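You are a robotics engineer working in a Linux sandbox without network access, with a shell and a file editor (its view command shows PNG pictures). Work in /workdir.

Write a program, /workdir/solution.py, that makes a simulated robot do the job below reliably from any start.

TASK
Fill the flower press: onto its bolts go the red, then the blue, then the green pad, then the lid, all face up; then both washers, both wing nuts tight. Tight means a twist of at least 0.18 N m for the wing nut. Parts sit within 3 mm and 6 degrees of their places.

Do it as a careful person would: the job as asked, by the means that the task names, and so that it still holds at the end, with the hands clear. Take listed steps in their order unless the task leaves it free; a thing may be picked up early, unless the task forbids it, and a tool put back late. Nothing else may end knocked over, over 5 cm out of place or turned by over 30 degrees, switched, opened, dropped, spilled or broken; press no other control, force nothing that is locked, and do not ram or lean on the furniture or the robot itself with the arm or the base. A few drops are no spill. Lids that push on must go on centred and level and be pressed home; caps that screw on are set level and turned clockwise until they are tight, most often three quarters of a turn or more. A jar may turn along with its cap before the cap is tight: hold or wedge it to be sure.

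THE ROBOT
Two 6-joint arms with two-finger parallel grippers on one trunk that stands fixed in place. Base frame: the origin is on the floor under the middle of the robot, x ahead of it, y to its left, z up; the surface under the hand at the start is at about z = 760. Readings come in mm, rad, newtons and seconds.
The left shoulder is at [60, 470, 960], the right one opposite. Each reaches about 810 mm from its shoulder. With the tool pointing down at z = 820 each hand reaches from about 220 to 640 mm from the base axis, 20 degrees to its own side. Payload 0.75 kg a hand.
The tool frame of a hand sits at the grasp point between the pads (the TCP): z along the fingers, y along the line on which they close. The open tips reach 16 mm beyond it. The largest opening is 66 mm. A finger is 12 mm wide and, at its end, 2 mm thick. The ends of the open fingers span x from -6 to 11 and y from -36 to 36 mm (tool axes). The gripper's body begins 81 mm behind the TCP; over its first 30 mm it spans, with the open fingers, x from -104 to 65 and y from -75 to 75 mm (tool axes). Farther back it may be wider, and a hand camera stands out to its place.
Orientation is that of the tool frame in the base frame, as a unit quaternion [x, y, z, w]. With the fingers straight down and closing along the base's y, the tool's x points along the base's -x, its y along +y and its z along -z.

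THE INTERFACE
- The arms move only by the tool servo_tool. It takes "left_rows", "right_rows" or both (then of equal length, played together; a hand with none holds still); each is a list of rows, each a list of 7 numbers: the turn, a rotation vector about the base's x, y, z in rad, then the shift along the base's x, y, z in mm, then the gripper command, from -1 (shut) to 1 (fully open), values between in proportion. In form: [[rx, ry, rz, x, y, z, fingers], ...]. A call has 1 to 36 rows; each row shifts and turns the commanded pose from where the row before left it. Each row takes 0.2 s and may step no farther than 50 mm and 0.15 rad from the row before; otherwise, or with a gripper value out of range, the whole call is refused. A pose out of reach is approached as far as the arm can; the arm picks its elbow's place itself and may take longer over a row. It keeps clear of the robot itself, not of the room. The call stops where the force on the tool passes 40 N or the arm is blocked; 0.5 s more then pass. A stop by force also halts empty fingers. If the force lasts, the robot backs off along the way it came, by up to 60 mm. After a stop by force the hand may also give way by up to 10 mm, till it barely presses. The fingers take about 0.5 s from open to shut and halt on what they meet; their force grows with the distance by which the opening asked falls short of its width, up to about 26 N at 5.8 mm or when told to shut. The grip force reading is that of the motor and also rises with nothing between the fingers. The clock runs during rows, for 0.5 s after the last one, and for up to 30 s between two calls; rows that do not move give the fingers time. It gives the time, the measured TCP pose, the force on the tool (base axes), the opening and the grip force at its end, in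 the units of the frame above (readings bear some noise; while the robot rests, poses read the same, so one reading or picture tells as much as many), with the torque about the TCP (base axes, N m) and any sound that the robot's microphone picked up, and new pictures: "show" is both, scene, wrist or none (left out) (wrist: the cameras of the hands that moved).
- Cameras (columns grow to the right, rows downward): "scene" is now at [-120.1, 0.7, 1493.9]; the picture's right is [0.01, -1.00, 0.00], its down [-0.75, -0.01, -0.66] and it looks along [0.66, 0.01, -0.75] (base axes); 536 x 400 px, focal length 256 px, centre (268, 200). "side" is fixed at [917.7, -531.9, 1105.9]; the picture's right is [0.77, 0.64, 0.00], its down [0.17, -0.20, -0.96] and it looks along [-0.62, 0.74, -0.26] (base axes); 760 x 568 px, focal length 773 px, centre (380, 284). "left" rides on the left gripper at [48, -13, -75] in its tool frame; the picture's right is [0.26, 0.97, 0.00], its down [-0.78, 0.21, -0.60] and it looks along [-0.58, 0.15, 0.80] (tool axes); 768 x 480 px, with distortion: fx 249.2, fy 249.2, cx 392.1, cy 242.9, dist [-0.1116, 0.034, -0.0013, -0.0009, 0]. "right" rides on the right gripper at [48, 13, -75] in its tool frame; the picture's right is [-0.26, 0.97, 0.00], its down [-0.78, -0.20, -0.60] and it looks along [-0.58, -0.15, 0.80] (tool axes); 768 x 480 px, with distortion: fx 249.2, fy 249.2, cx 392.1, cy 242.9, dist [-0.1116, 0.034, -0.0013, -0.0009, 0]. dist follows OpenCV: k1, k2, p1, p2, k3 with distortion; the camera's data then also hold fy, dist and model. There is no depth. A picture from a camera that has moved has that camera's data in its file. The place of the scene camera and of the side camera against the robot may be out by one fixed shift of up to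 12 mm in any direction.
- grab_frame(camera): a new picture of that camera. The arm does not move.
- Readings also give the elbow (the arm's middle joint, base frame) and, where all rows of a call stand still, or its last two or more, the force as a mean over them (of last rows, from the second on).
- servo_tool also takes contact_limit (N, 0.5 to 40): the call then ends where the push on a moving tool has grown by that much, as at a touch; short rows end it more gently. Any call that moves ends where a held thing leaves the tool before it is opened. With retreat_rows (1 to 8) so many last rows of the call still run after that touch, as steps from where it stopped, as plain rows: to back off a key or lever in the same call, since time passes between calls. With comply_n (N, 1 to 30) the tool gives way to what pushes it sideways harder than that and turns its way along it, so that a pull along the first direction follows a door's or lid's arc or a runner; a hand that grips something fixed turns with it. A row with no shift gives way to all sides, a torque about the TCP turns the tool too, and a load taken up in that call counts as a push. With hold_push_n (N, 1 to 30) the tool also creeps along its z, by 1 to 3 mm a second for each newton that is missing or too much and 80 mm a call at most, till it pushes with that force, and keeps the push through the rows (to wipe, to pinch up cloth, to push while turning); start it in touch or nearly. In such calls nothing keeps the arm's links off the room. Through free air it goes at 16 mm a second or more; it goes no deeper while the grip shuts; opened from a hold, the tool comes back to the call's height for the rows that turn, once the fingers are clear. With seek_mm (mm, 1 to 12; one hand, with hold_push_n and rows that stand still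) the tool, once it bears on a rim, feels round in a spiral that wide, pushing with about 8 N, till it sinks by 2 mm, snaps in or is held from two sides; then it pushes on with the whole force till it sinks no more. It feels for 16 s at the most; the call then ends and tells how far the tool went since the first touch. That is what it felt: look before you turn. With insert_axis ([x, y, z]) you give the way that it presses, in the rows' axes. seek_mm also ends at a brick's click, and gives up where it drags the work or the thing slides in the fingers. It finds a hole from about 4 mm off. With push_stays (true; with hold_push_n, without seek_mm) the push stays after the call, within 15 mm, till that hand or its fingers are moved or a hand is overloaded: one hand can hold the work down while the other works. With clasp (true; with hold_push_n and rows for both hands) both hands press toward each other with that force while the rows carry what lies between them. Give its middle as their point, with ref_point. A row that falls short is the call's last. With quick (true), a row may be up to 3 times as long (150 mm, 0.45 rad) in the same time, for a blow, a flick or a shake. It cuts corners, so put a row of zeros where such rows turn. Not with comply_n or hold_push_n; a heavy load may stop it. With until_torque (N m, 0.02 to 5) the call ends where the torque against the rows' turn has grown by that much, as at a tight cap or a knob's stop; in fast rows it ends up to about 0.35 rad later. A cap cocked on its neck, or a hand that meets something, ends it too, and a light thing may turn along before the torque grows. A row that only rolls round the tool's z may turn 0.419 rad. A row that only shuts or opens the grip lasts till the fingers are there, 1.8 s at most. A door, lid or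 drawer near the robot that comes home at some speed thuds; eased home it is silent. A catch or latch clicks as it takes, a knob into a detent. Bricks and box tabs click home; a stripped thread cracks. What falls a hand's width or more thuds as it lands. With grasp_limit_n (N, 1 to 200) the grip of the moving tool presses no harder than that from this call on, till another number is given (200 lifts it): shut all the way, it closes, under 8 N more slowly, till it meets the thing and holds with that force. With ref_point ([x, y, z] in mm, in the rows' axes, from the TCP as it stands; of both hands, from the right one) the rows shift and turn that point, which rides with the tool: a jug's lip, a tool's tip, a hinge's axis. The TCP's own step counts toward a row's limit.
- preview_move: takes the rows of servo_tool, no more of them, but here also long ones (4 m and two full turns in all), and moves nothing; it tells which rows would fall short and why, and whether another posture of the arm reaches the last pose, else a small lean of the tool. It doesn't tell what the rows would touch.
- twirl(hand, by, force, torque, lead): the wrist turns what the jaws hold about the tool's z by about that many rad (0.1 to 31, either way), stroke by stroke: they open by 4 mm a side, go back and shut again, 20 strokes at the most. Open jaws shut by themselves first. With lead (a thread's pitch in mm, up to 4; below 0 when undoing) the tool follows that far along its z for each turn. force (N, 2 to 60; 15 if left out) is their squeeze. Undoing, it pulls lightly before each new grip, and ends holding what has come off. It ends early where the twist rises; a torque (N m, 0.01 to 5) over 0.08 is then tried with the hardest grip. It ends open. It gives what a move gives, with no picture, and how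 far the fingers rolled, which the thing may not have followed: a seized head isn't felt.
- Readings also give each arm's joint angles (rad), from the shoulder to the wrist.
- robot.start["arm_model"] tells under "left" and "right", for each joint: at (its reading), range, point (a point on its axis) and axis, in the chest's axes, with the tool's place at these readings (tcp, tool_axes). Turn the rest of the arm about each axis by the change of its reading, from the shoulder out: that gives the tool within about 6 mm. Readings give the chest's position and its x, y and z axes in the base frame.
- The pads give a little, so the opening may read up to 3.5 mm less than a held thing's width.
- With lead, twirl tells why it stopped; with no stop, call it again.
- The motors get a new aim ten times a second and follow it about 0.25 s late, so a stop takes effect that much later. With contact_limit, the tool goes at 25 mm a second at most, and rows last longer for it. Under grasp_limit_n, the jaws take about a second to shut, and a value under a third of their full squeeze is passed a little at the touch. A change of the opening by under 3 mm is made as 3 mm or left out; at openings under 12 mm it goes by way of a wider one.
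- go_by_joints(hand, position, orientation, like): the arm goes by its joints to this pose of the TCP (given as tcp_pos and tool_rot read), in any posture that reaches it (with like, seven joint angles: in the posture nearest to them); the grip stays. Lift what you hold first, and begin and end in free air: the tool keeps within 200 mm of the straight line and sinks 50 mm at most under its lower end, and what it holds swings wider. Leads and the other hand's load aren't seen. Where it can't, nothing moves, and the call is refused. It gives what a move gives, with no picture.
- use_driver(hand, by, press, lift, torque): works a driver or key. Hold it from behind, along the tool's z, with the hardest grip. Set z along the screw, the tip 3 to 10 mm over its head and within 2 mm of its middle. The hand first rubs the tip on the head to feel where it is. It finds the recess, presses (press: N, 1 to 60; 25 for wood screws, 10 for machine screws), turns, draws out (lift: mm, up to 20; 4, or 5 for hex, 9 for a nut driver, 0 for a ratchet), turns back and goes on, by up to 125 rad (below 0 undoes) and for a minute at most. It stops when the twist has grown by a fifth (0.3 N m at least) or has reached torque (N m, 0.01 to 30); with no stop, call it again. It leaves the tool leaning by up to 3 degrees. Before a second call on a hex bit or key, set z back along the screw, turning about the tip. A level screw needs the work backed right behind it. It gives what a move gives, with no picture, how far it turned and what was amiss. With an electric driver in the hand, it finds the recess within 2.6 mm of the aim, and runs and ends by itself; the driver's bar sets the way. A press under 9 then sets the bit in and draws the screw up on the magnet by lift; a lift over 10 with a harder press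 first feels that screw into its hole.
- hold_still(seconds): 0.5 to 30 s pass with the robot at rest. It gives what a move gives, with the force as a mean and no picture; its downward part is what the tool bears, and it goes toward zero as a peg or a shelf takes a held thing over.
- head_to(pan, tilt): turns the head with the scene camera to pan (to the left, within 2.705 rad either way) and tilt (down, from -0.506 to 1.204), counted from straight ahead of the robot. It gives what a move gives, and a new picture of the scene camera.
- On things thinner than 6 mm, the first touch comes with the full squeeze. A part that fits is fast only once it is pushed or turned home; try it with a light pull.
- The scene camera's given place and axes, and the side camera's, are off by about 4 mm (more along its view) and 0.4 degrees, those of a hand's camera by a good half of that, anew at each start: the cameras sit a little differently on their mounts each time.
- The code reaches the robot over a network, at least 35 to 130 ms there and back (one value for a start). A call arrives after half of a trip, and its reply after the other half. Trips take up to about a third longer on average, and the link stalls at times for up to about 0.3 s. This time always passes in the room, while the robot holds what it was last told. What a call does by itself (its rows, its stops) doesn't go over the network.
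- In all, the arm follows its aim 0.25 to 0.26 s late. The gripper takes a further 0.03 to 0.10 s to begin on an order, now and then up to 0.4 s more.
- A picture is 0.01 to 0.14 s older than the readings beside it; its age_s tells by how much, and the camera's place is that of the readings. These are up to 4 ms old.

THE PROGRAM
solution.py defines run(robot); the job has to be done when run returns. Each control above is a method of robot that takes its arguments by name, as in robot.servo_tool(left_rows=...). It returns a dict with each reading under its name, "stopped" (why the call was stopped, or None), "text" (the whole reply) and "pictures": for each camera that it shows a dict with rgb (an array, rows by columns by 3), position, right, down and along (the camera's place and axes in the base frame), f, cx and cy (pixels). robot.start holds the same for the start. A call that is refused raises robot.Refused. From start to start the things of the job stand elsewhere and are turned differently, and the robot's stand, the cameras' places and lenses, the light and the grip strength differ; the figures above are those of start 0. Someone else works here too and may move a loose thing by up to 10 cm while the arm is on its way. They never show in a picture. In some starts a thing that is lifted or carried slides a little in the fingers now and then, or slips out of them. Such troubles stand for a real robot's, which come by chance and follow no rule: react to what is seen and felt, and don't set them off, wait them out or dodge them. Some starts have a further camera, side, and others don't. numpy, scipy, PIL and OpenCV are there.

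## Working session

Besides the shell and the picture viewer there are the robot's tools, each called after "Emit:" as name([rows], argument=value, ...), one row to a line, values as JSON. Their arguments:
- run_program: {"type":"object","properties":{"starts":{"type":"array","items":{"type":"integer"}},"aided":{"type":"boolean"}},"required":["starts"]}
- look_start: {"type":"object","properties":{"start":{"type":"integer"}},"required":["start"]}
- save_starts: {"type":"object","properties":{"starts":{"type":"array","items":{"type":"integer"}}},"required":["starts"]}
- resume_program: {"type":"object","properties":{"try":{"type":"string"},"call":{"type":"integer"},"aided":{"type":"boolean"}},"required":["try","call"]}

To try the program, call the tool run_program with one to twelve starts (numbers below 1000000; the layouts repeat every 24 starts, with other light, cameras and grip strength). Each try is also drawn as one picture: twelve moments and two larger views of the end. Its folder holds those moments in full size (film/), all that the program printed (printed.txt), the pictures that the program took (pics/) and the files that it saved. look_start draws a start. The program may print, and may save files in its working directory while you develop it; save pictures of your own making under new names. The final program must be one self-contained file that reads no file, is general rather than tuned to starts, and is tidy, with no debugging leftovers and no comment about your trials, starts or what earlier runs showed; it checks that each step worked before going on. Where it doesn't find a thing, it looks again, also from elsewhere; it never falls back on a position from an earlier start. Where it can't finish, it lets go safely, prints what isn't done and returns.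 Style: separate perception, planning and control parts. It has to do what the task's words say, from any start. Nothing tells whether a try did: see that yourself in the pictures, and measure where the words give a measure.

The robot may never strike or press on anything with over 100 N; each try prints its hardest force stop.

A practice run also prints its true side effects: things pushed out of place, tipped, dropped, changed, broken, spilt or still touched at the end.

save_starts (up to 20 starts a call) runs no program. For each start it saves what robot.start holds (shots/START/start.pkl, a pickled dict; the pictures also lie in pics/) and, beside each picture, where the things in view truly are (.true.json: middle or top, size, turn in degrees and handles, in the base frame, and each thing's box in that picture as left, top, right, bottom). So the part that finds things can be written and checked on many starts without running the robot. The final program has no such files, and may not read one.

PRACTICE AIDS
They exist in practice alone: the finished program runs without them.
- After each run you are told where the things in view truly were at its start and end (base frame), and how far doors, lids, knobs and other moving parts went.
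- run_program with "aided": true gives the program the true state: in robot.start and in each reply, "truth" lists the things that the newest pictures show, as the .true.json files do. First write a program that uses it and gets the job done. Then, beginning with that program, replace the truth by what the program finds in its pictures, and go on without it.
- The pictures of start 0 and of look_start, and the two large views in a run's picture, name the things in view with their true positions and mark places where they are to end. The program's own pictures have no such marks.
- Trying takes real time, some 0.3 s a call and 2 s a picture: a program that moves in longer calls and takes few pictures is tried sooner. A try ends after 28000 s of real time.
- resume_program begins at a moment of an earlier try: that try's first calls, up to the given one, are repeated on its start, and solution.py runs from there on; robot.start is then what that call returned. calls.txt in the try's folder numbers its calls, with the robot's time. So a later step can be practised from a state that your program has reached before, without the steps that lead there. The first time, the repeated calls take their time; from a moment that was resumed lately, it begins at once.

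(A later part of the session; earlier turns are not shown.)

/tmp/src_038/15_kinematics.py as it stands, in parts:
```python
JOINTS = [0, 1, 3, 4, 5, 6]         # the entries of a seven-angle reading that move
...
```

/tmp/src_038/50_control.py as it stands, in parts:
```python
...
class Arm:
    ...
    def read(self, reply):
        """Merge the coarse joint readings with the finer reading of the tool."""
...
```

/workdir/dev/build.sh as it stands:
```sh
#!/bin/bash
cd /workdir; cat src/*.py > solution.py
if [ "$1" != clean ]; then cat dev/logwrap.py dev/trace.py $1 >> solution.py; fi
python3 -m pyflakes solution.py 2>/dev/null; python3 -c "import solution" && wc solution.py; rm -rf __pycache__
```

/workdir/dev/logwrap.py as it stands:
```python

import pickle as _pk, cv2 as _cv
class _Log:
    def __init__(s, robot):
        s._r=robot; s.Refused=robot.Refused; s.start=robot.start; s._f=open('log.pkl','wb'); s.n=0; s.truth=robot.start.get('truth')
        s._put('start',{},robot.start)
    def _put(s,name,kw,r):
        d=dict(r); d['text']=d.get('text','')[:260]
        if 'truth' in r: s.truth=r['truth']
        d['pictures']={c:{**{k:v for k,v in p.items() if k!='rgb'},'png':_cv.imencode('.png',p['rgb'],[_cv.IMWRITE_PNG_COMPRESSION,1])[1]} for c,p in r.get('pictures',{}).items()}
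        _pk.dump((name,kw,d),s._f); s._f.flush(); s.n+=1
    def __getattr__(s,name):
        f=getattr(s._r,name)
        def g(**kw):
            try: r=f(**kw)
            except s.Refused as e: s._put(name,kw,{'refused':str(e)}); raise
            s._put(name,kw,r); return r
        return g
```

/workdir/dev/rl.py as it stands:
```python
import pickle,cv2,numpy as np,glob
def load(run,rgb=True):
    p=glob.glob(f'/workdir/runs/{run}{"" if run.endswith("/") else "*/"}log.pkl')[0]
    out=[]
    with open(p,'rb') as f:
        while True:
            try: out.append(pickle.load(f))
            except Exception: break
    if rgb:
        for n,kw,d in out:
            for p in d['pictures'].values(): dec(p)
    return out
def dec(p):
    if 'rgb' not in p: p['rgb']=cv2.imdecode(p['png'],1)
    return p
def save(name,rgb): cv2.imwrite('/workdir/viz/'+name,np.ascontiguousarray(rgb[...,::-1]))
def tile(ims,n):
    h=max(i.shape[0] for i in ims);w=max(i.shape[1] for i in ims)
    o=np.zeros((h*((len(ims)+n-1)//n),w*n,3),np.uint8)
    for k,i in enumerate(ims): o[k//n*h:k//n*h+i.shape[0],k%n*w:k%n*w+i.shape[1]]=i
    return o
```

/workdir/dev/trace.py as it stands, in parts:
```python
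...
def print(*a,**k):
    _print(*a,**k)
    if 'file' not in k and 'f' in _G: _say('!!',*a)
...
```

Emit:
run_program(starts=[132,133,134,135,136,137,138,139,140,141,142,143], aided=true)

```text
start 132: the program ran to its end; ended at 1582 s after 810 calls; force stops 0; side effects: none; picture: runs/040_start132/film.png
truly, at the start (base frame, mm): flower press base middle [439.0, 100.0, 794.0], turned -92.0 degrees; poppy pad middle [284.0, -4.0, 777.0], turned -89.0 degrees; cornflower pad middle [358.0, 212.0, 777.0], turned -89.0 degrees; blotter pad middle [280.0, 210.0, 777.0], turned -89.0 degrees; flower press lid middle [452.0, -35.0, 774.0], turned 177.0 degrees; thick washer middle [466.0, 219.0, 763.0], turned -97.0 degrees; thick washer middle [461.0, -167.0, 763.0], turned 112.0 degrees; wing nut middle [525.0, 200.0, 766.0], turned -44.0 degrees; wing nut middle [308.0, -144.0, 766.0], turned -13.0 degrees; drying board middle [321.0, 104.0, 766.0], turned -89.0 degrees
truly, at the end (base frame, mm): flower press base middle [445.0, 91.0, 794.0], turned -92.0 degrees; poppy pad middle [444.0, 91.0, 778.0], turned -92.0 degrees; cornflower pad middle [445.0, 91.0, 787.0], turned 88.0 degrees; blotter pad middle [445.0, 91.0, 796.0], turned 88.0 degrees; flower press lid middle [445.0, 91.0, 807.0], turned 88.0 degrees; thick washer middle [447.0, 165.0, 816.0], turned -53.0 degrees; thick washer middle [441.0, 18.0, 816.0], turned 80.0 degrees; wing nut middle [448.0, 165.0, 829.0], turned -109.0 degrees; wing nut middle [442.0, 18.0, 829.0], turned -29.0 degrees; round brush middle [564.0, -475.0, 775.0], turned 90.0 degrees; drying board middle [321.0, 104.0, 766.0], turned -89.0 degrees
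truly, parts that move: sketchbook cover turns from 0 (shut) to 180 (open) degrees: 180 at the start, 180 to 180 on the way, 180 at the end; painted page turns from 0 (shut) to 180 (open) degrees: -0 at the start, -0 to -0 on the way, -0 at the end
The press is filled and both wing nuts are tight.

start 133: the program ran to its end; ended at 1701 s after 874 calls; force stops 0; side effects: none; picture: runs/040_start133/film.png
truly, at the start (base frame, mm): flower press base middle [500.0, 61.0, 794.0], turned -95.0 degrees; poppy pad middle [332.0, -35.0, 777.0], turned -92.0 degrees; cornflower pad middle [418.0, 176.0, 777.0], turned -92.0 degrees; blotter pad middle [340.0, 179.0, 777.0], turned -92.0 degrees; flower press lid middle [410.0, -38.0, 779.0], turned -92.0 degrees; thick washer middle [482.0, -67.0, 763.0], turned 120.0 degrees; thick washer middle [492.0, -136.0, 763.0], turned -100.0 degrees; wing nut middle [635.0, 189.0, 766.0], turned -13.0 degrees; wing nut middle [486.0, -174.0, 766.0], turned 8.0 degrees; drying board middle [375.0, 71.0, 766.0], turned -92.0 degrees
truly, at the end (base frame, mm): flower press base middle [498.0, 58.0, 794.0], turned -96.0 degrees; poppy pad middle [498.0, 57.0, 778.0], turned -96.0 degrees; cornflower pad middle [498.0, 59.0, 787.0], turned 84.0 degrees; blotter pad middle [498.0, 58.0, 796.0], turned 84.0 degrees; flower press lid middle [498.0, 59.0, 807.0], turned -95.0 degrees; thick washer middle [505.0, 132.0, 816.0], turned -149.0 degrees; thick washer middle [491.0, -15.0, 816.0], turned -152.0 degrees; wing nut middle [506.0, 132.0, 829.0], turned -53.0 degrees; wing nut middle [491.0, -15.0, 829.0], turned -133.0 degrees; round brush middle [614.0, -525.0, 775.0], turned 90.0 degrees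; drying board middle [375.0, 70.0, 766.0], turned -92.0 degrees
truly, parts that move: sketchbook cover turns from 0 (shut) to 180 (open) degrees: 180 at the start, 180 to 180 on the way, 180 at the end; painted page turns from 0 (shut) to 180 (open) degrees: -0 at the start, -0 to -0 on the way, -0 at the end
The press is filled and both wing nuts are tight.

start 134: the program ran to its end; ended at 1704 s after 831 calls; force stops 0; side effects: none; picture: runs/040_start134/film.png
truly, at the start (base frame, mm): flower press base middle [471.0, 103.0, 794.0], turned -77.0 degrees; poppy pad middle [281.0, 6.0, 777.0], turned -90.0 degrees; cornflower pad middle [361.0, 220.0, 777.0], turned -90.0 degrees; blotter pad middle [283.0, 220.0, 777.0], turned -90.0 degrees; flower press lid middle [359.0, 6.0, 779.0], turned -90.0 degrees; thick washer middle [444.0, 250.0, 763.0], turned -156.0 degrees; thick washer middle [339.0, -178.0, 763.0], turned -81.0 degrees; wing nut middle [535.0, 285.0, 766.0], turned -154.0 degrees; wing nut middle [476.0, -52.0, 766.0], turned -168.0 degrees; drying board middle [321.0, 113.0, 766.0], turned -90.0 degrees
truly, at the end (base frame, mm): flower press base middle [468.0, 103.0, 794.0], turned -78.0 degrees; poppy pad middle [468.0, 103.0, 778.0], turned -78.0 degrees; cornflower pad middle [469.0, 104.0, 787.0], turned 102.0 degrees; blotter pad middle [468.0, 103.0, 796.0], turned 102.0 degrees; flower press lid middle [468.0, 103.0, 807.0], turned -77.0 degrees; thick washer middle [453.0, 175.0, 816.0], turned -156.0 degrees; thick washer middle [484.0, 32.0, 816.0], turned -162.0 degrees; wing nut middle [453.0, 176.0, 829.0], turned -44.0 degrees; wing nut middle [484.0, 31.0, 829.0], turned 73.0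 degrees; round brush middle [564.0, -475.0, 775.0], turned 90.0 degrees; drying board middle [321.0, 113.0, 766.0], turned -90.0 degrees
truly, parts that move: sketchbook cover turns from 0 (shut) to 180 (open) degrees: 180 at the start, 180 to 180 on the way, 180 at the end; painted page turns from 0 (shut) to 180 (open) degrees: -0 at the start, -0 to -0 on the way, -0 at the end
Setback in 'stand the wing nuts up': the wing nut is no longer where it was
The press is filled and both wing nuts are tight.

start 135: the program ran to its end; ended at 1906 s after 935 calls; force stops 0; side effects: none; picture: runs/040_start135/film.png
truly, at the start (base frame, mm): flower press base middle [519.0, 52.0, 794.0], turned -96.0 degrees; poppy pad middle [338.0, -45.0, 777.0], turned -90.0 degrees; cornflower pad middle [416.0, 169.0, 777.0], turned -90.0 degrees; blotter pad middle [338.0, 169.0, 777.0], turned -90.0 degrees; flower press lid middle [487.0, -199.0, 766.0], turned -3.0 degrees; thick washer middle [510.0, 191.0, 763.0], turned 158.0 degrees; thick washer middle [385.0, -183.0, 763.0], turned -133.0 degrees; wing nut middle [662.0, 231.0, 766.0], turned -170.0 degrees; wing nut middle [504.0, -140.0, 766.0], turned 6.0 degrees; drying board middle [377.0, 62.0, 766.0], turned -90.0 degrees
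truly, at the end (base frame, mm): flower press base middle [518.0, 51.0, 794.0], turned -98.0 degrees; poppy pad middle [518.0, 50.0, 778.0], turned -98.0 degrees; cornflower pad middle [518.0, 52.0, 787.0], turned 82.0 degrees; blotter pad middle [518.0, 50.0, 796.0], turned 82.0 degrees; flower press lid middle [518.0, 52.0, 807.0], turned -98.0 degrees; thick washer middle [528.0, 125.0, 816.0], turned 161.0 degrees; thick washer middle [508.0, -22.0, 816.0], turned 28.0 degrees; wing nut middle [528.0, 125.0, 829.0], turned -51.0 degrees; wing nut middle [508.0, -22.0, 829.0], turned -130.0 degrees; round brush middle [614.0, -525.0, 775.0], turned 90.0 degrees; drying board middle [377.0, 62.0, 766.0], turned -90.0 degrees
truly, parts that move: sketchbook cover turns from 0 (shut) to 180 (open) degrees: 180 at the start, 180 to 180 on the way, 180 at the end; painted page turns from 0 (shut) to 180 (open) degrees: -0 at the start, -0 to -0 on the way, -0 at the end; top art cabinet drawer slides from 0 (shut) to 415 (open) mm: 0 at the start, 0 to 0 on the way, 0 at the end
Setback in 'put the lid on': the lid is no longer where it was
The press is filled and both wing nuts are tight.

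start 136: the program ran to its end; ended at 1594 s after 814 calls; force stops 0; side effects: none; picture: runs/040_start136/film.png
truly, at the start (base frame, mm): flower press base middle [465.0, 74.0, 794.0], turned -86.0 degrees; poppy pad middle [280.0, -14.0, 777.0], turned -91.0 degrees; cornflower pad middle [363.0, 198.0, 777.0], turned -91.0 degrees; blotter pad middle [285.0, 200.0, 777.0], turned -91.0 degrees; flower press lid middle [345.0, -84.0, 778.0], turned 91.0 degrees; thick washer middle [449.0, 213.0, 763.0], turned 32.0 degrees; thick washer middle [469.0, -173.0, 763.0], turned -88.0 degrees; wing nut middle [475.0, 279.0, 766.0], turned 97.0 degrees; wing nut middle [428.0, -80.0, 766.0], turned 110.0 degrees; drying board middle [321.0, 92.0, 766.0], turned -91.0 degrees
truly, at the end (base frame, mm): flower press base middle [466.0, 77.0, 794.0], turned -86.0 degrees; poppy pad middle [466.0, 77.0, 778.0], turned -86.0 degrees; cornflower pad middle [466.0, 78.0, 787.0], turned 94.0 degrees; blotter pad middle [466.0, 77.0, 796.0], turned 94.0 degrees; flower press lid middle [466.0, 76.0, 807.0], turned 94.0 degrees; thick washer middle [461.0, 151.0, 816.0], turned 25.0 degrees; thick washer middle [471.0, 3.0, 816.0], turned -16.0 degrees; wing nut middle [462.0, 151.0, 829.0], turned -55.0 degrees; wing nut middle [471.0, 3.0, 829.0], turned -137.0 degrees; round brush middle [564.0, -475.0, 775.0], turned 90.0 degrees; drying board middle [321.0, 92.0, 766.0], turned -91.0 degrees
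truly, parts that move: sketchbook cover turns from 0 (shut) to 180 (open) degrees: 180 at the start, 180 to 180 on the way, 180 at the end; painted page turns from 0 (shut) to 180 (open) degrees: -0 at the start, -0 to -0 on the way, -0 at the end
Setback in 'tighten the left wing nut': the press is no longer where it was
The press is filled and both wing nuts are tight.

start 137: the program ran to its end; ended at 1496 s after 772 calls; force stops 0; side effects: none; picture: runs/040_start137/film.png
truly, at the start (base frame, mm): flower press base middle [490.0, 60.0, 794.0], turned -93.0 degrees; poppy pad middle [338.0, -45.0, 777.0], turned -90.0 degrees; cornflower pad middle [416.0, 169.0, 777.0], turned -90.0 degrees; blotter pad middle [338.0, 169.0, 777.0], turned -90.0 degrees; flower press lid middle [416.0, -45.0, 779.0], turned -90.0 degrees; thick washer middle [509.0, 208.0, 763.0], turned 74.0 degrees; thick washer middle [507.0, -132.0, 763.0], turned -174.0 degrees; wing nut middle [577.0, 234.0, 766.0], turned 21.0 degrees; wing nut middle [484.0, -203.0, 766.0], turned -23.0 degrees; drying board middle [377.0, 62.0, 766.0], turned -90.0 degrees; sketchbook cover middle [749.0, -290.0, 762.0], turned to 180.0 degrees (shut 0.0, open 180.0)
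truly, at the end (base frame, mm): flower press base middle [490.0, 53.0, 794.0], turned -94.0 degrees; poppy pad middle [490.0, 52.0, 778.0], turned -94.0 degrees; cornflower pad middle [490.0, 53.0, 787.0], turned 87.0 degrees; blotter pad middle [491.0, 52.0, 796.0], turned 87.0 degrees; flower press lid middle [490.0, 53.0, 807.0], turned -93.0 degrees; thick washer middle [495.0, 126.0, 816.0], turned 79.0 degrees; thick washer middle [486.0, -21.0, 816.0], turned -132.0 degrees; wing nut middle [495.0, 127.0, 829.0], turned 142.0 degrees; wing nut middle [486.0, -21.0, 829.0], turned -132.0 degrees; round brush middle [614.0, -525.0, 775.0], turned 90.0 degrees
truly, parts that move: sketchbook cover turns from 0 (shut) to 180 (open) degrees: 180 at the start, 180 to 180 on the way, 180 at the end; painted page turns from 0 (shut) to 180 (open) degrees: -0 at the start, -0 to -0 on the way, -0 at the end
Setback in 'tighten the left wing nut': the wing nut is no longer where it was
The press is filled and both wing nuts are tight.

start 138: the program ran to its end; ended at 1749 s after 913 calls; force stops 0; side effects: none; picture: runs/040_start138/film.png
truly, at the start (base frame, mm): flower press base middle [448.0, 72.0, 794.0], turned -78.0 degrees; poppy pad middle [282.0, -65.0, 777.0], turned -89.0 degrees; cornflower pad middle [357.0, 150.0, 777.0], turned -89.0 degrees; blotter pad middle [279.0, 149.0, 777.0], turned -89.0 degrees; flower press lid middle [360.0, -64.0, 779.0], turned -89.0 degrees; thick washer middle [445.0, 199.0, 763.0], turned -75.0 degrees; thick washer middle [401.0, -199.0, 763.0], turned 13.0 degrees; wing nut middle [591.0, 13.0, 766.0], turned 155.0 degrees; wing nut middle [446.0, -96.0, 766.0], turned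 -15.0 degrees; drying board middle [319.0, 42.0, 766.0], turned -89.0 degrees
truly, at the end (base frame, mm): flower press base middle [450.0, 75.0, 794.0], turned -78.0 degrees; poppy pad middle [450.0, 74.0, 778.0], turned -78.0 degrees; cornflower pad middle [451.0, 74.0, 787.0], turned 102.0 degrees; blotter pad middle [450.0, 74.0, 796.0], turned 102.0 degrees; flower press lid middle [450.0, 76.0, 807.0], turned -77.0 degrees; thick washer middle [435.0, 147.0, 816.0], turned -34.0 degrees; thick washer middle [467.0, 3.0, 816.0], turned 99.0 degrees; wing nut middle [435.0, 147.0, 829.0], turned -57.0 degrees; wing nut middle [466.0, 2.0, 829.0], turned -132.0 degrees; round brush middle [564.0, -525.0, 775.0], turned 90.0 degrees
truly, parts that move: sketchbook cover turns from 0 (shut) to 180 (open) degrees: 180 at the start, 180 to 180 on the way, 180 at the end; painted page turns from 0 (shut) to 180 (open) degrees: -0 at the start, -0 to -0 on the way, -0 at the end
Setback in 'stand the wing nuts up': the wing nut is no longer where it was
The press is filled and both wing nuts are tight.

start 139: the program ran to its end; ended at 1653 s after 839 calls; force stops 0; side effects: none; picture: runs/040_start139/film.png
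truly, at the start (base frame, mm): flower press base middle [452.0, 117.0, 794.0], turned -81.0 degrees; poppy pad middle [289.0, -25.0, 777.0], turned -90.0 degrees; cornflower pad middle [366.0, 189.0, 777.0], turned -90.0 degrees; blotter pad middle [288.0, 189.0, 777.0], turned -90.0 degrees; flower press lid middle [367.0, -25.0, 779.0], turned -90.0 degrees; thick washer middle [435.0, 255.0, 763.0], turned -80.0 degrees; thick washer middle [427.0, -76.0, 763.0], turned -99.0 degrees; wing nut middle [501.0, 280.0, 766.0], turned -139.0 degrees; wing nut middle [352.0, -168.0, 766.0], turned -31.0 degrees; drying board middle [328.0, 82.0, 766.0], turned -90.0 degrees
truly, at the end (base frame, mm): flower press base middle [453.0, 123.0, 794.0], turned -81.0 degrees; poppy pad middle [453.0, 122.0, 778.0], turned -81.0 degrees; cornflower pad middle [452.0, 122.0, 787.0], turned 99.0 degrees; blotter pad middle [453.0, 124.0, 796.0], turned 99.0 degrees; flower press lid middle [452.0, 123.0, 807.0], turned -81.0 degrees; thick washer middle [441.0, 195.0, 816.0], turned -72.0 degrees; thick washer middle [464.0, 50.0, 816.0], turned -149.0 degrees; wing nut middle [441.0, 196.0, 829.0], turned -51.0 degrees; wing nut middle [464.0, 50.0, 829.0], turned -136.0 degrees; round brush middle [564.0, -475.0, 775.0], turned 90.0 degrees; drying board middle [328.0, 82.0, 766.0], turned -90.0 degrees
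truly, parts that move: sketchbook cover turns from 0 (shut) to 180 (open) degrees: 180 at the start, 180 to 180 on the way, 180 at the end; painted page turns from 0 (shut) to 180 (open) degrees: -0 at the start, -0 to -0 on the way, -0 at the end
Setback in 'tighten the left wing nut': the wing nut is no longer where it was
The press is filled and both wing nuts are tight.

start 140: the program ran to its end; ended at 1756 s after 898 calls; force stops 1, the hardest at 40 N; side effects: none; picture: runs/040_start140/film.png
truly, at the start (base frame, mm): flower press base middle [442.0, 112.0, 794.0], turned -90.0 degrees; poppy pad middle [280.0, -31.0, 777.0], turned -92.0 degrees; cornflower pad middle [364.0, 181.0, 777.0], turned -92.0 degrees; blotter pad middle [286.0, 183.0, 777.0], turned -92.0 degrees; flower press lid middle [386.0, -134.0, 775.0], turned 89.0 degrees; thick washer middle [431.0, 241.0, 763.0], turned 8.0 degrees; thick washer middle [443.0, -154.0, 763.0], turned -137.0 degrees; wing nut middle [544.0, 128.0, 766.0], turned 124.0 degrees; wing nut middle [452.0, -77.0, 766.0], turned 53.0 degrees; drying board middle [322.0, 75.0, 766.0], turned -92.0 degrees
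truly, at the end (base frame, mm): flower press base middle [443.0, 112.0, 794.0], turned -91.0 degrees; poppy pad middle [443.0, 112.0, 778.0], turned -91.0 degrees; cornflower pad middle [443.0, 112.0, 787.0], turned 89.0 degrees; blotter pad middle [443.0, 112.0, 796.0], turned 89.0 degrees; flower press lid middle [442.0, 112.0, 807.0], turned -91.0 degrees; thick washer middle [444.0, 186.0, 816.0], turned 49.0 degrees; thick washer middle [442.0, 38.0, 816.0], turned -52.0 degrees; wing nut middle [444.0, 186.0, 829.0], turned -51.0 degrees; wing nut middle [442.0, 38.0, 829.0], turned 163.0 degrees; round brush middle [564.0, -475.0, 775.0], turned 90.0 degrees; drying board middle [322.0, 75.0, 766.0], turned -92.0 degrees
truly, parts that move: sketchbook cover turns from 0 (shut) to 180 (open) degrees: 180 at the start, 180 to 180 on the way, 180 at the end; painted page turns from 0 (shut) to 180 (open) degrees: -0 at the start, -0 to -0 on the way, -0 at the end
Setback in 'stand the wing nuts up': stopped in row 6 (right hand): the force on the tool passed its limit at 40 N (the readings are from after the stop); the commanded pose is now the measured one
Setback in 'stand the wing nuts up': the fingers missed the wing nut
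The press is filled and both wing nuts are tight.

start 141: the program ran to its end; ended at 1550 s after 776 calls; force stops 0; side effects: none; picture: runs/040_start141/film.png
truly, at the start (base frame, mm): flower press base middle [445.0, 69.0, 794.0], turned -99.0 degrees; poppy pad middle [278.0, 6.0, 777.0], turned -91.0 degrees; cornflower pad middle [359.0, 219.0, 777.0], turned -91.0 degrees; blotter pad middle [281.0, 220.0, 777.0], turned -91.0 degrees; flower press lid middle [356.0, 5.0, 779.0], turned -91.0 degrees; thick washer middle [469.0, 213.0, 763.0], turned -102.0 degrees; thick washer middle [460.0, -55.0, 763.0], turned 130.0 degrees; wing nut middle [649.0, 198.0, 766.0], turned -23.0 degrees; wing nut middle [457.0, -127.0, 766.0], turned -129.0 degrees; drying board middle [318.0, 112.0, 766.0], turned -91.0 degrees; sketchbook cover middle [699.0, -240.0, 762.0], turned to 180.0 degrees (shut 0.0, open 180.0)
truly, at the end (base frame, mm): flower press base middle [449.0, 60.0, 794.0], turned -101.0 degrees; poppy pad middle [449.0, 59.0, 778.0], turned -101.0 degrees; cornflower pad middle [449.0, 61.0, 787.0], turned 78.0 degrees; blotter pad middle [449.0, 61.0, 796.0], turned 79.0 degrees; flower press lid middle [449.0, 61.0, 807.0], turned -102.0 degrees; thick washer middle [464.0, 132.0, 816.0], turned -109.0 degrees; thick washer middle [435.0, -12.0, 816.0], turned 116.0 degrees; wing nut middle [464.0, 133.0, 829.0], turned -52.0 degrees; wing nut middle [435.0, -13.0, 829.0], turned -124.0 degrees; round brush middle [564.0, -475.0, 775.0], turned 90.0 degrees; drying board middle [318.0, 112.0, 766.0], turned -91.0 degrees
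truly, parts that move: sketchbook cover turns from 0 (shut) to 180 (open) degrees: 180 at the start, 180 to 180 on the way, 180 at the end; painted page turns from 0 (shut) to 180 (open) degrees: -0 at the start, -0 to -0 on the way, -0 at the end
The press is filled and both wing nuts are tight.

start 142: the program ran to its end; ended at 1484 s after 786 calls; force stops 0; side effects: none; picture: runs/040_start142/film.png
truly, at the start (base frame, mm): flower press base middle [463.0, 115.0, 794.0], turned -91.0 degrees; poppy pad middle [288.0, 5.0, 777.0], turned -90.0 degrees; cornflower pad middle [366.0, 219.0, 777.0], turned -90.0 degrees; blotter pad middle [288.0, 219.0, 777.0], turned -90.0 degrees; flower press lid middle [407.0, -183.0, 766.0], turned 159.0 degrees; thick washer middle [468.0, 246.0, 763.0], turned -94.0 degrees; thick washer middle [424.0, -3.0, 763.0], turned -82.0 degrees; wing nut middle [579.0, 265.0, 766.0], turned 13.0 degrees; wing nut middle [462.0, -60.0, 766.0], turned -89.0 degrees; drying board middle [327.0, 112.0, 766.0], turned -90.0 degrees
truly, at the end (base frame, mm): flower press base middle [463.0, 117.0, 794.0], turned -92.0 degrees; poppy pad middle [463.0, 116.0, 778.0], turned -92.0 degrees; cornflower pad middle [462.0, 116.0, 787.0], turned 88.0 degrees; blotter pad middle [463.0, 117.0, 796.0], turned 88.0 degrees; flower press lid middle [462.0, 117.0, 807.0], turned 88.0 degrees; thick washer middle [465.0, 191.0, 816.0], turned -57.0 degrees; thick washer middle [461.0, 43.0, 816.0], turned -113.0 degrees; wing nut middle [466.0, 191.0, 829.0], turned 132.0 degrees; wing nut middle [460.0, 43.0, 829.0], turned -137.0 degrees; drying board middle [327.0, 112.0, 766.0], turned -90.0 degrees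; round brush middle [564.0, -475.0, 775.0], turned 90.0 degrees
truly, parts that move: sketchbook cover turns from 0 (shut) to 180 (open) degrees: 180 at the start, 180 to 180 on the way, 180 at the end; painted page turns from 0 (shut) to 180 (open) degrees: -0 at the start, -0 to -0 on the way, -0 at the end
The press is filled and both wing nuts are tight.

start 143: the program ran to its end; ended at 1649 s after 880 calls; force stops 0; side effects: none; picture: runs/040_start143/film.png
truly, at the start (base frame, mm): flower press base middle [465.0, 71.0, 794.0], turned -82.0 degrees; poppy pad middle [292.0, -66.0, 777.0], turned -91.0 degrees; cornflower pad middle [372.0, 148.0, 777.0], turned -91.0 degrees; blotter pad middle [294.0, 148.0, 777.0], turned -91.0 degrees; flower press lid middle [370.0, -66.0, 779.0], turned -91.0 degrees; thick washer middle [454.0, 192.0, 763.0], turned -103.0 degrees; thick washer middle [473.0, -116.0, 763.0], turned -172.0 degrees; wing nut middle [590.0, 296.0, 766.0], turned -79.0 degrees; wing nut middle [470.0, -200.0, 766.0], turned -178.0 degrees; drying board middle [332.0, 41.0, 766.0], turned -91.0 degrees
truly, at the end (base frame, mm): flower press base middle [467.0, 75.0, 794.0], turned -83.0 degrees; poppy pad middle [467.0, 74.0, 778.0], turned -83.0 degrees; cornflower pad middle [466.0, 75.0, 787.0], turned 97.0 degrees; blotter pad middle [467.0, 75.0, 796.0], turned 97.0 degrees; flower press lid middle [466.0, 74.0, 807.0], turned -83.0 degrees; thick washer middle [457.0, 148.0, 816.0], turned -61.0 degrees; thick washer middle [476.0, 2.0, 816.0], turned 152.0 degrees; wing nut middle [458.0, 149.0, 829.0], turned -52.0 degrees; wing nut middle [476.0, 2.0, 829.0], turned 64.0 degrees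; round brush middle [564.0, -475.0, 775.0], turned 90.0 degrees
truly, parts that move: sketchbook cover turns from 0 (shut) to 180 (open) degrees: 180 at the start, 180 to 180 on the way, 180 at the end; painted page turns from 0 (shut) to 180 (open) degrees: -0 at the start, -0 to -0 on the way, -0 at the end; top art cabinet drawer slides from 0 (shut) to 415 (open) mm: 0 at the start, 0 to 0 on the way, 0 at the end
The press is filled and both wing nuts are tight.
```

```bash
cd /workdir && export OMP_NUM_THREADS=1 OPENBLAS_NUM_THREADS=1 && rm -rf /tmp/src_040 && cp -r src /tmp/src_040; dev/build.sh clean; grep "== stand the wing" -A34 runs/040_start140/trace.txt | cut -c1-170; N=$(grep "passed its limit" runs/040_start140/trace.txt | awk '{print $1}'); cat > /tmp/q.py <<'E'
exec(open('/workdir/dev/core.py').read())
np.set_printoptions(precision=3)
r,h,a,b=sys.argv[1]+'/',sys.argv[2],int(sys.argv[3]),int(sys.argv[4])
L=load(r,False)
for i in range(a,b):
    n,k,d=L[i]
    if h+'_joint angles' in d and n!='hold_still':
        r=np.array(k.get(h+'_rows',[[0]*7])); print(i,len(r),(r.sum(0)[3:6]).round(1),np.array(d[h+'_joint angles'])[JOINTS],np.array(d[h+'_tcp_pos']),d[h+'_force'],d[h+'_opening'])
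E
python3 /tmp/q.py 040_start140 right $((N-12)) $((N+3))
```

```text
  2826  16719 141287 solution.py
 303   619 == stand the wing nuts up cpu 86
 303   619 pick left wing nut (539.2 122.7 766.6 y124.2 t88.9) axis_grips c7.5 lean 10/10 goal (522.5 190.8 766.5 y154.2 t88.9)
 309   637  _follow -> wing nut Nut 0.55 n44 d[-0.29 -0.4   1.09 -0.49 -0.33 -0.38]
 312   640  _follow -> wing nut Nut 0.51 n58 d[-0.23  0.18 -0.06 -0.08  0.22  0.09]
 315   645  _lower_around -> miss [-0.32 -0.21  0.07 -0.14 -0.   -0.13]
 316   656  shut_on -> True 9.9
 322   668 let_go (522.6 190.6 767.2 y154.5 t89.0)
 324   672 inspect wing nut [526.08 197.79 767.  ]
 334   689  _accept -> wing nut True 0.50 (524.5 193.1 766.4 y153.4 t89.6)
 334   689 pick left wing nut (524.5 193.1 766.4 y153.4 t89.6) span_grips c1.3 lean -35/45 goal (526.0 202.4 761.1 y0.0 t10.0)
 339   704  _follow -> wing nut Nut 0.52 n38 d[-0.47  0.01 -2.63 -1.87 -3.14 -0.21]
 342   708  _follow -> wing nut Nut 0.61 n48 d[-0.42 -0.12 -0.78 -0.39 -0.75  0.3 ]
 350   720  _lower_around -> miss [-0.65  0.31 -1.53 -0.49  0.48  0.05]
 351   722  shut_on -> True 32.3
 355   734 let_go (524.8 201.3 763.1 y-0.0 t9.7)
 357   739 inspect wing nut [524.76 199.96 767.  ]
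 367   757  _accept -> wing nut True 0.57 (524.8 204.2 760.0 y171.9 t0.1)
 367   757 pick right wing nut (447.0 -72.5 766.4 y51.8 t89.9) span_grips c2.1 lean -25/46 goal (455.3 -149.3 762.1 y-150.0 t19.0)
 373   776  _follow -> wing nut Nut 0.57 n50 d[-0.35 -0.31  1.61 -0.07  0.12 -0.16]
 376   779  _follow -> wing nut Nut 0.54 n62 d[ 0.11  0.34 -0.07  0.09  0.06 -0.8 ]
 386   793  _lower_around -> miss [-0.82 -0.87  1.52  0.12  0.49 -0.23]
 387   795 !! Setback in 'stand the wing nuts up': stopped in row 6 (right hand): the force on the tool passed its limit at 40 N (the readings are from after the stop); t
 389   800 inspect wing nut [453.   -77.62 766.49]
 390   800  reset_aim -> right False
 400   817  _accept -> wing nut False 0.31 (440.9 -55.5 766.4 y-112.3 t89.0)
 409   839  _close_views -> LOW 3
 409   839  _accept -> wing nut True 0.52 (432.5 -55.7 766.6 y-132.2 t89.6)
 409   839 pick right wing nut (432.5 -55.7 766.6 y-132.2 t89.6) span_grips c2.0 lean -25/46 goal (443.3 -149.3 762.1 y-150.0 t19.0)
 414   853  _follow -> wing nut Nut 0.62 n44 d[-0.32  0.36  1.14 -0.37  0.02  0.63]
 417   856  _follow -> wing nut Nut 0.52 n60 d[ 0.11  0.45 -0.09 -0.07  0.04 -0.03]
 425   867  _lower_around -> miss [-0.5  -0.33 -0.9   0.02 -0.2   0.  ]
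 426   870  shut_on -> False 0.0
 426   870 !! Setback in 'stand the wing nuts up': the fingers missed the wing nut
 428   874 inspect wing nut [426.32 -49.9  766.68]
 438   891  _accept -> wing nut True 0.55 (448.0 -53.7 766.4 y-67.9 t90.8)
377 4 [ 0.4  0.4 -6.9] [0.646 1.03  0.845 0.379 1.408 1.23 ] [455.5 -80.3 789.1] [-3.6, -2.9, 0.0] 43.7
378 4 [-0.4 -0.3 -0.6] [0.646 1.031 0.838 0.377 1.415 1.225] [455.5 -80.8 790.2] [-3.4, -2.6, -0.2] 43.7
379 4 [ 0.  -0.1 -0.5] [0.646 1.031 0.857 0.38  1.4   1.223] [453.7 -81.6 785.2] [4.5, 2.0, -0.3] 43.7
380 5 [  0.8   0.7 -11.7] [0.646 1.054 0.84  0.379 1.393 1.218] [456.  -80.5 777.2] [3.7, 2.7, -0.2] 43.7
381 4 [-0.1 -0.1  0. ] [0.646 1.052 0.84  0.38  1.391 1.216] [455.8 -80.4 777. ] [2.9, 2.7, -0.2] 43.7
382 4 [-0.2 -0.  -0.6] [0.646 1.052 0.841 0.38  1.389 1.216] [455.8 -80.1 776.6] [1.7, 1.5, -0.1] 43.7
383 4 [-0.1 -0.2 -0.5] [0.646 1.052 0.841 0.38  1.388 1.215] [456.  -79.9 776.5] [-3.8, -2.7, 0.1] 43.7
384 4 [-0.2 -0.1 -0.5] [0.646 1.052 0.846 0.38  1.388 1.213] [455.1 -80.6 775.4] [-3.1, -1.9, 0.2] 43.7
385 4 [-0.   0.2  0.2] [0.649 1.052 0.845 0.375 1.382 1.216] [455.2 -79.4 775.5] [3.7, 2.7, 0.5] 43.7
386 5 [-0.7  0.1 -3.5] [0.649 1.061 0.838 0.374 1.384 1.216] [455.8 -79.7 773.2] [-3.9, -3.1, 0.2] 43.7
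387 6 [0. 0. 0.] [0.648 1.058 0.829 0.377 1.389 1.216] [457.8 -78.8 777.5] [2.9, 1.5, 1.9] 11.0
388 4 [0. 0. 0.] [0.648 1.058 0.833 0.377 1.389 1.218] [457.  -79.4 776.1] [3.2, 3.2, -0.1] 25.1
389 11 [-1.7 -1.5 48.6] [0.648 0.995 0.813 0.37  1.477 1.258] [455.4 -80.9 818.1] [4.9, 3.6, -0.1] 25.1
```

```bash
cd /workdir; wc -l solution.py; ls; ls dev; diff <(cat /tmp/src_040/*.py 2>/dev/null | wc -l) <(cat src/*.py | wc -l); grep -n -i -E "truth|trace|debug|open\(|pickle" solution.py | head -20
```

```text
2826 solution.py
cases
dev
pics
runs
shots
solution.py
src
start0
viz
__pycache__
ba0.py
ba1.py
build.sh
cal.pkl
core.py
core0.py
drops.py
dry.py
ed.py
em.py
exp_base.py
grab.py
hard.py
kin.py
last.py
lg.py
logwrap.py
mkexp.sh
montage.py
ov.py
play.py
pp.py
rl.py
sag.py
sag2.py
sag3.py
sh.py
shapes_old.py
trace.py
transplant.py
55:    sine, cosine = np.linalg.norm(w), (np.trace(matrix) - 1) / 2
448:    def trace(self, out, eye):
456:        out = self.trace(Outline(), eye).done()
488:                bolt.trace(out, eye)
```

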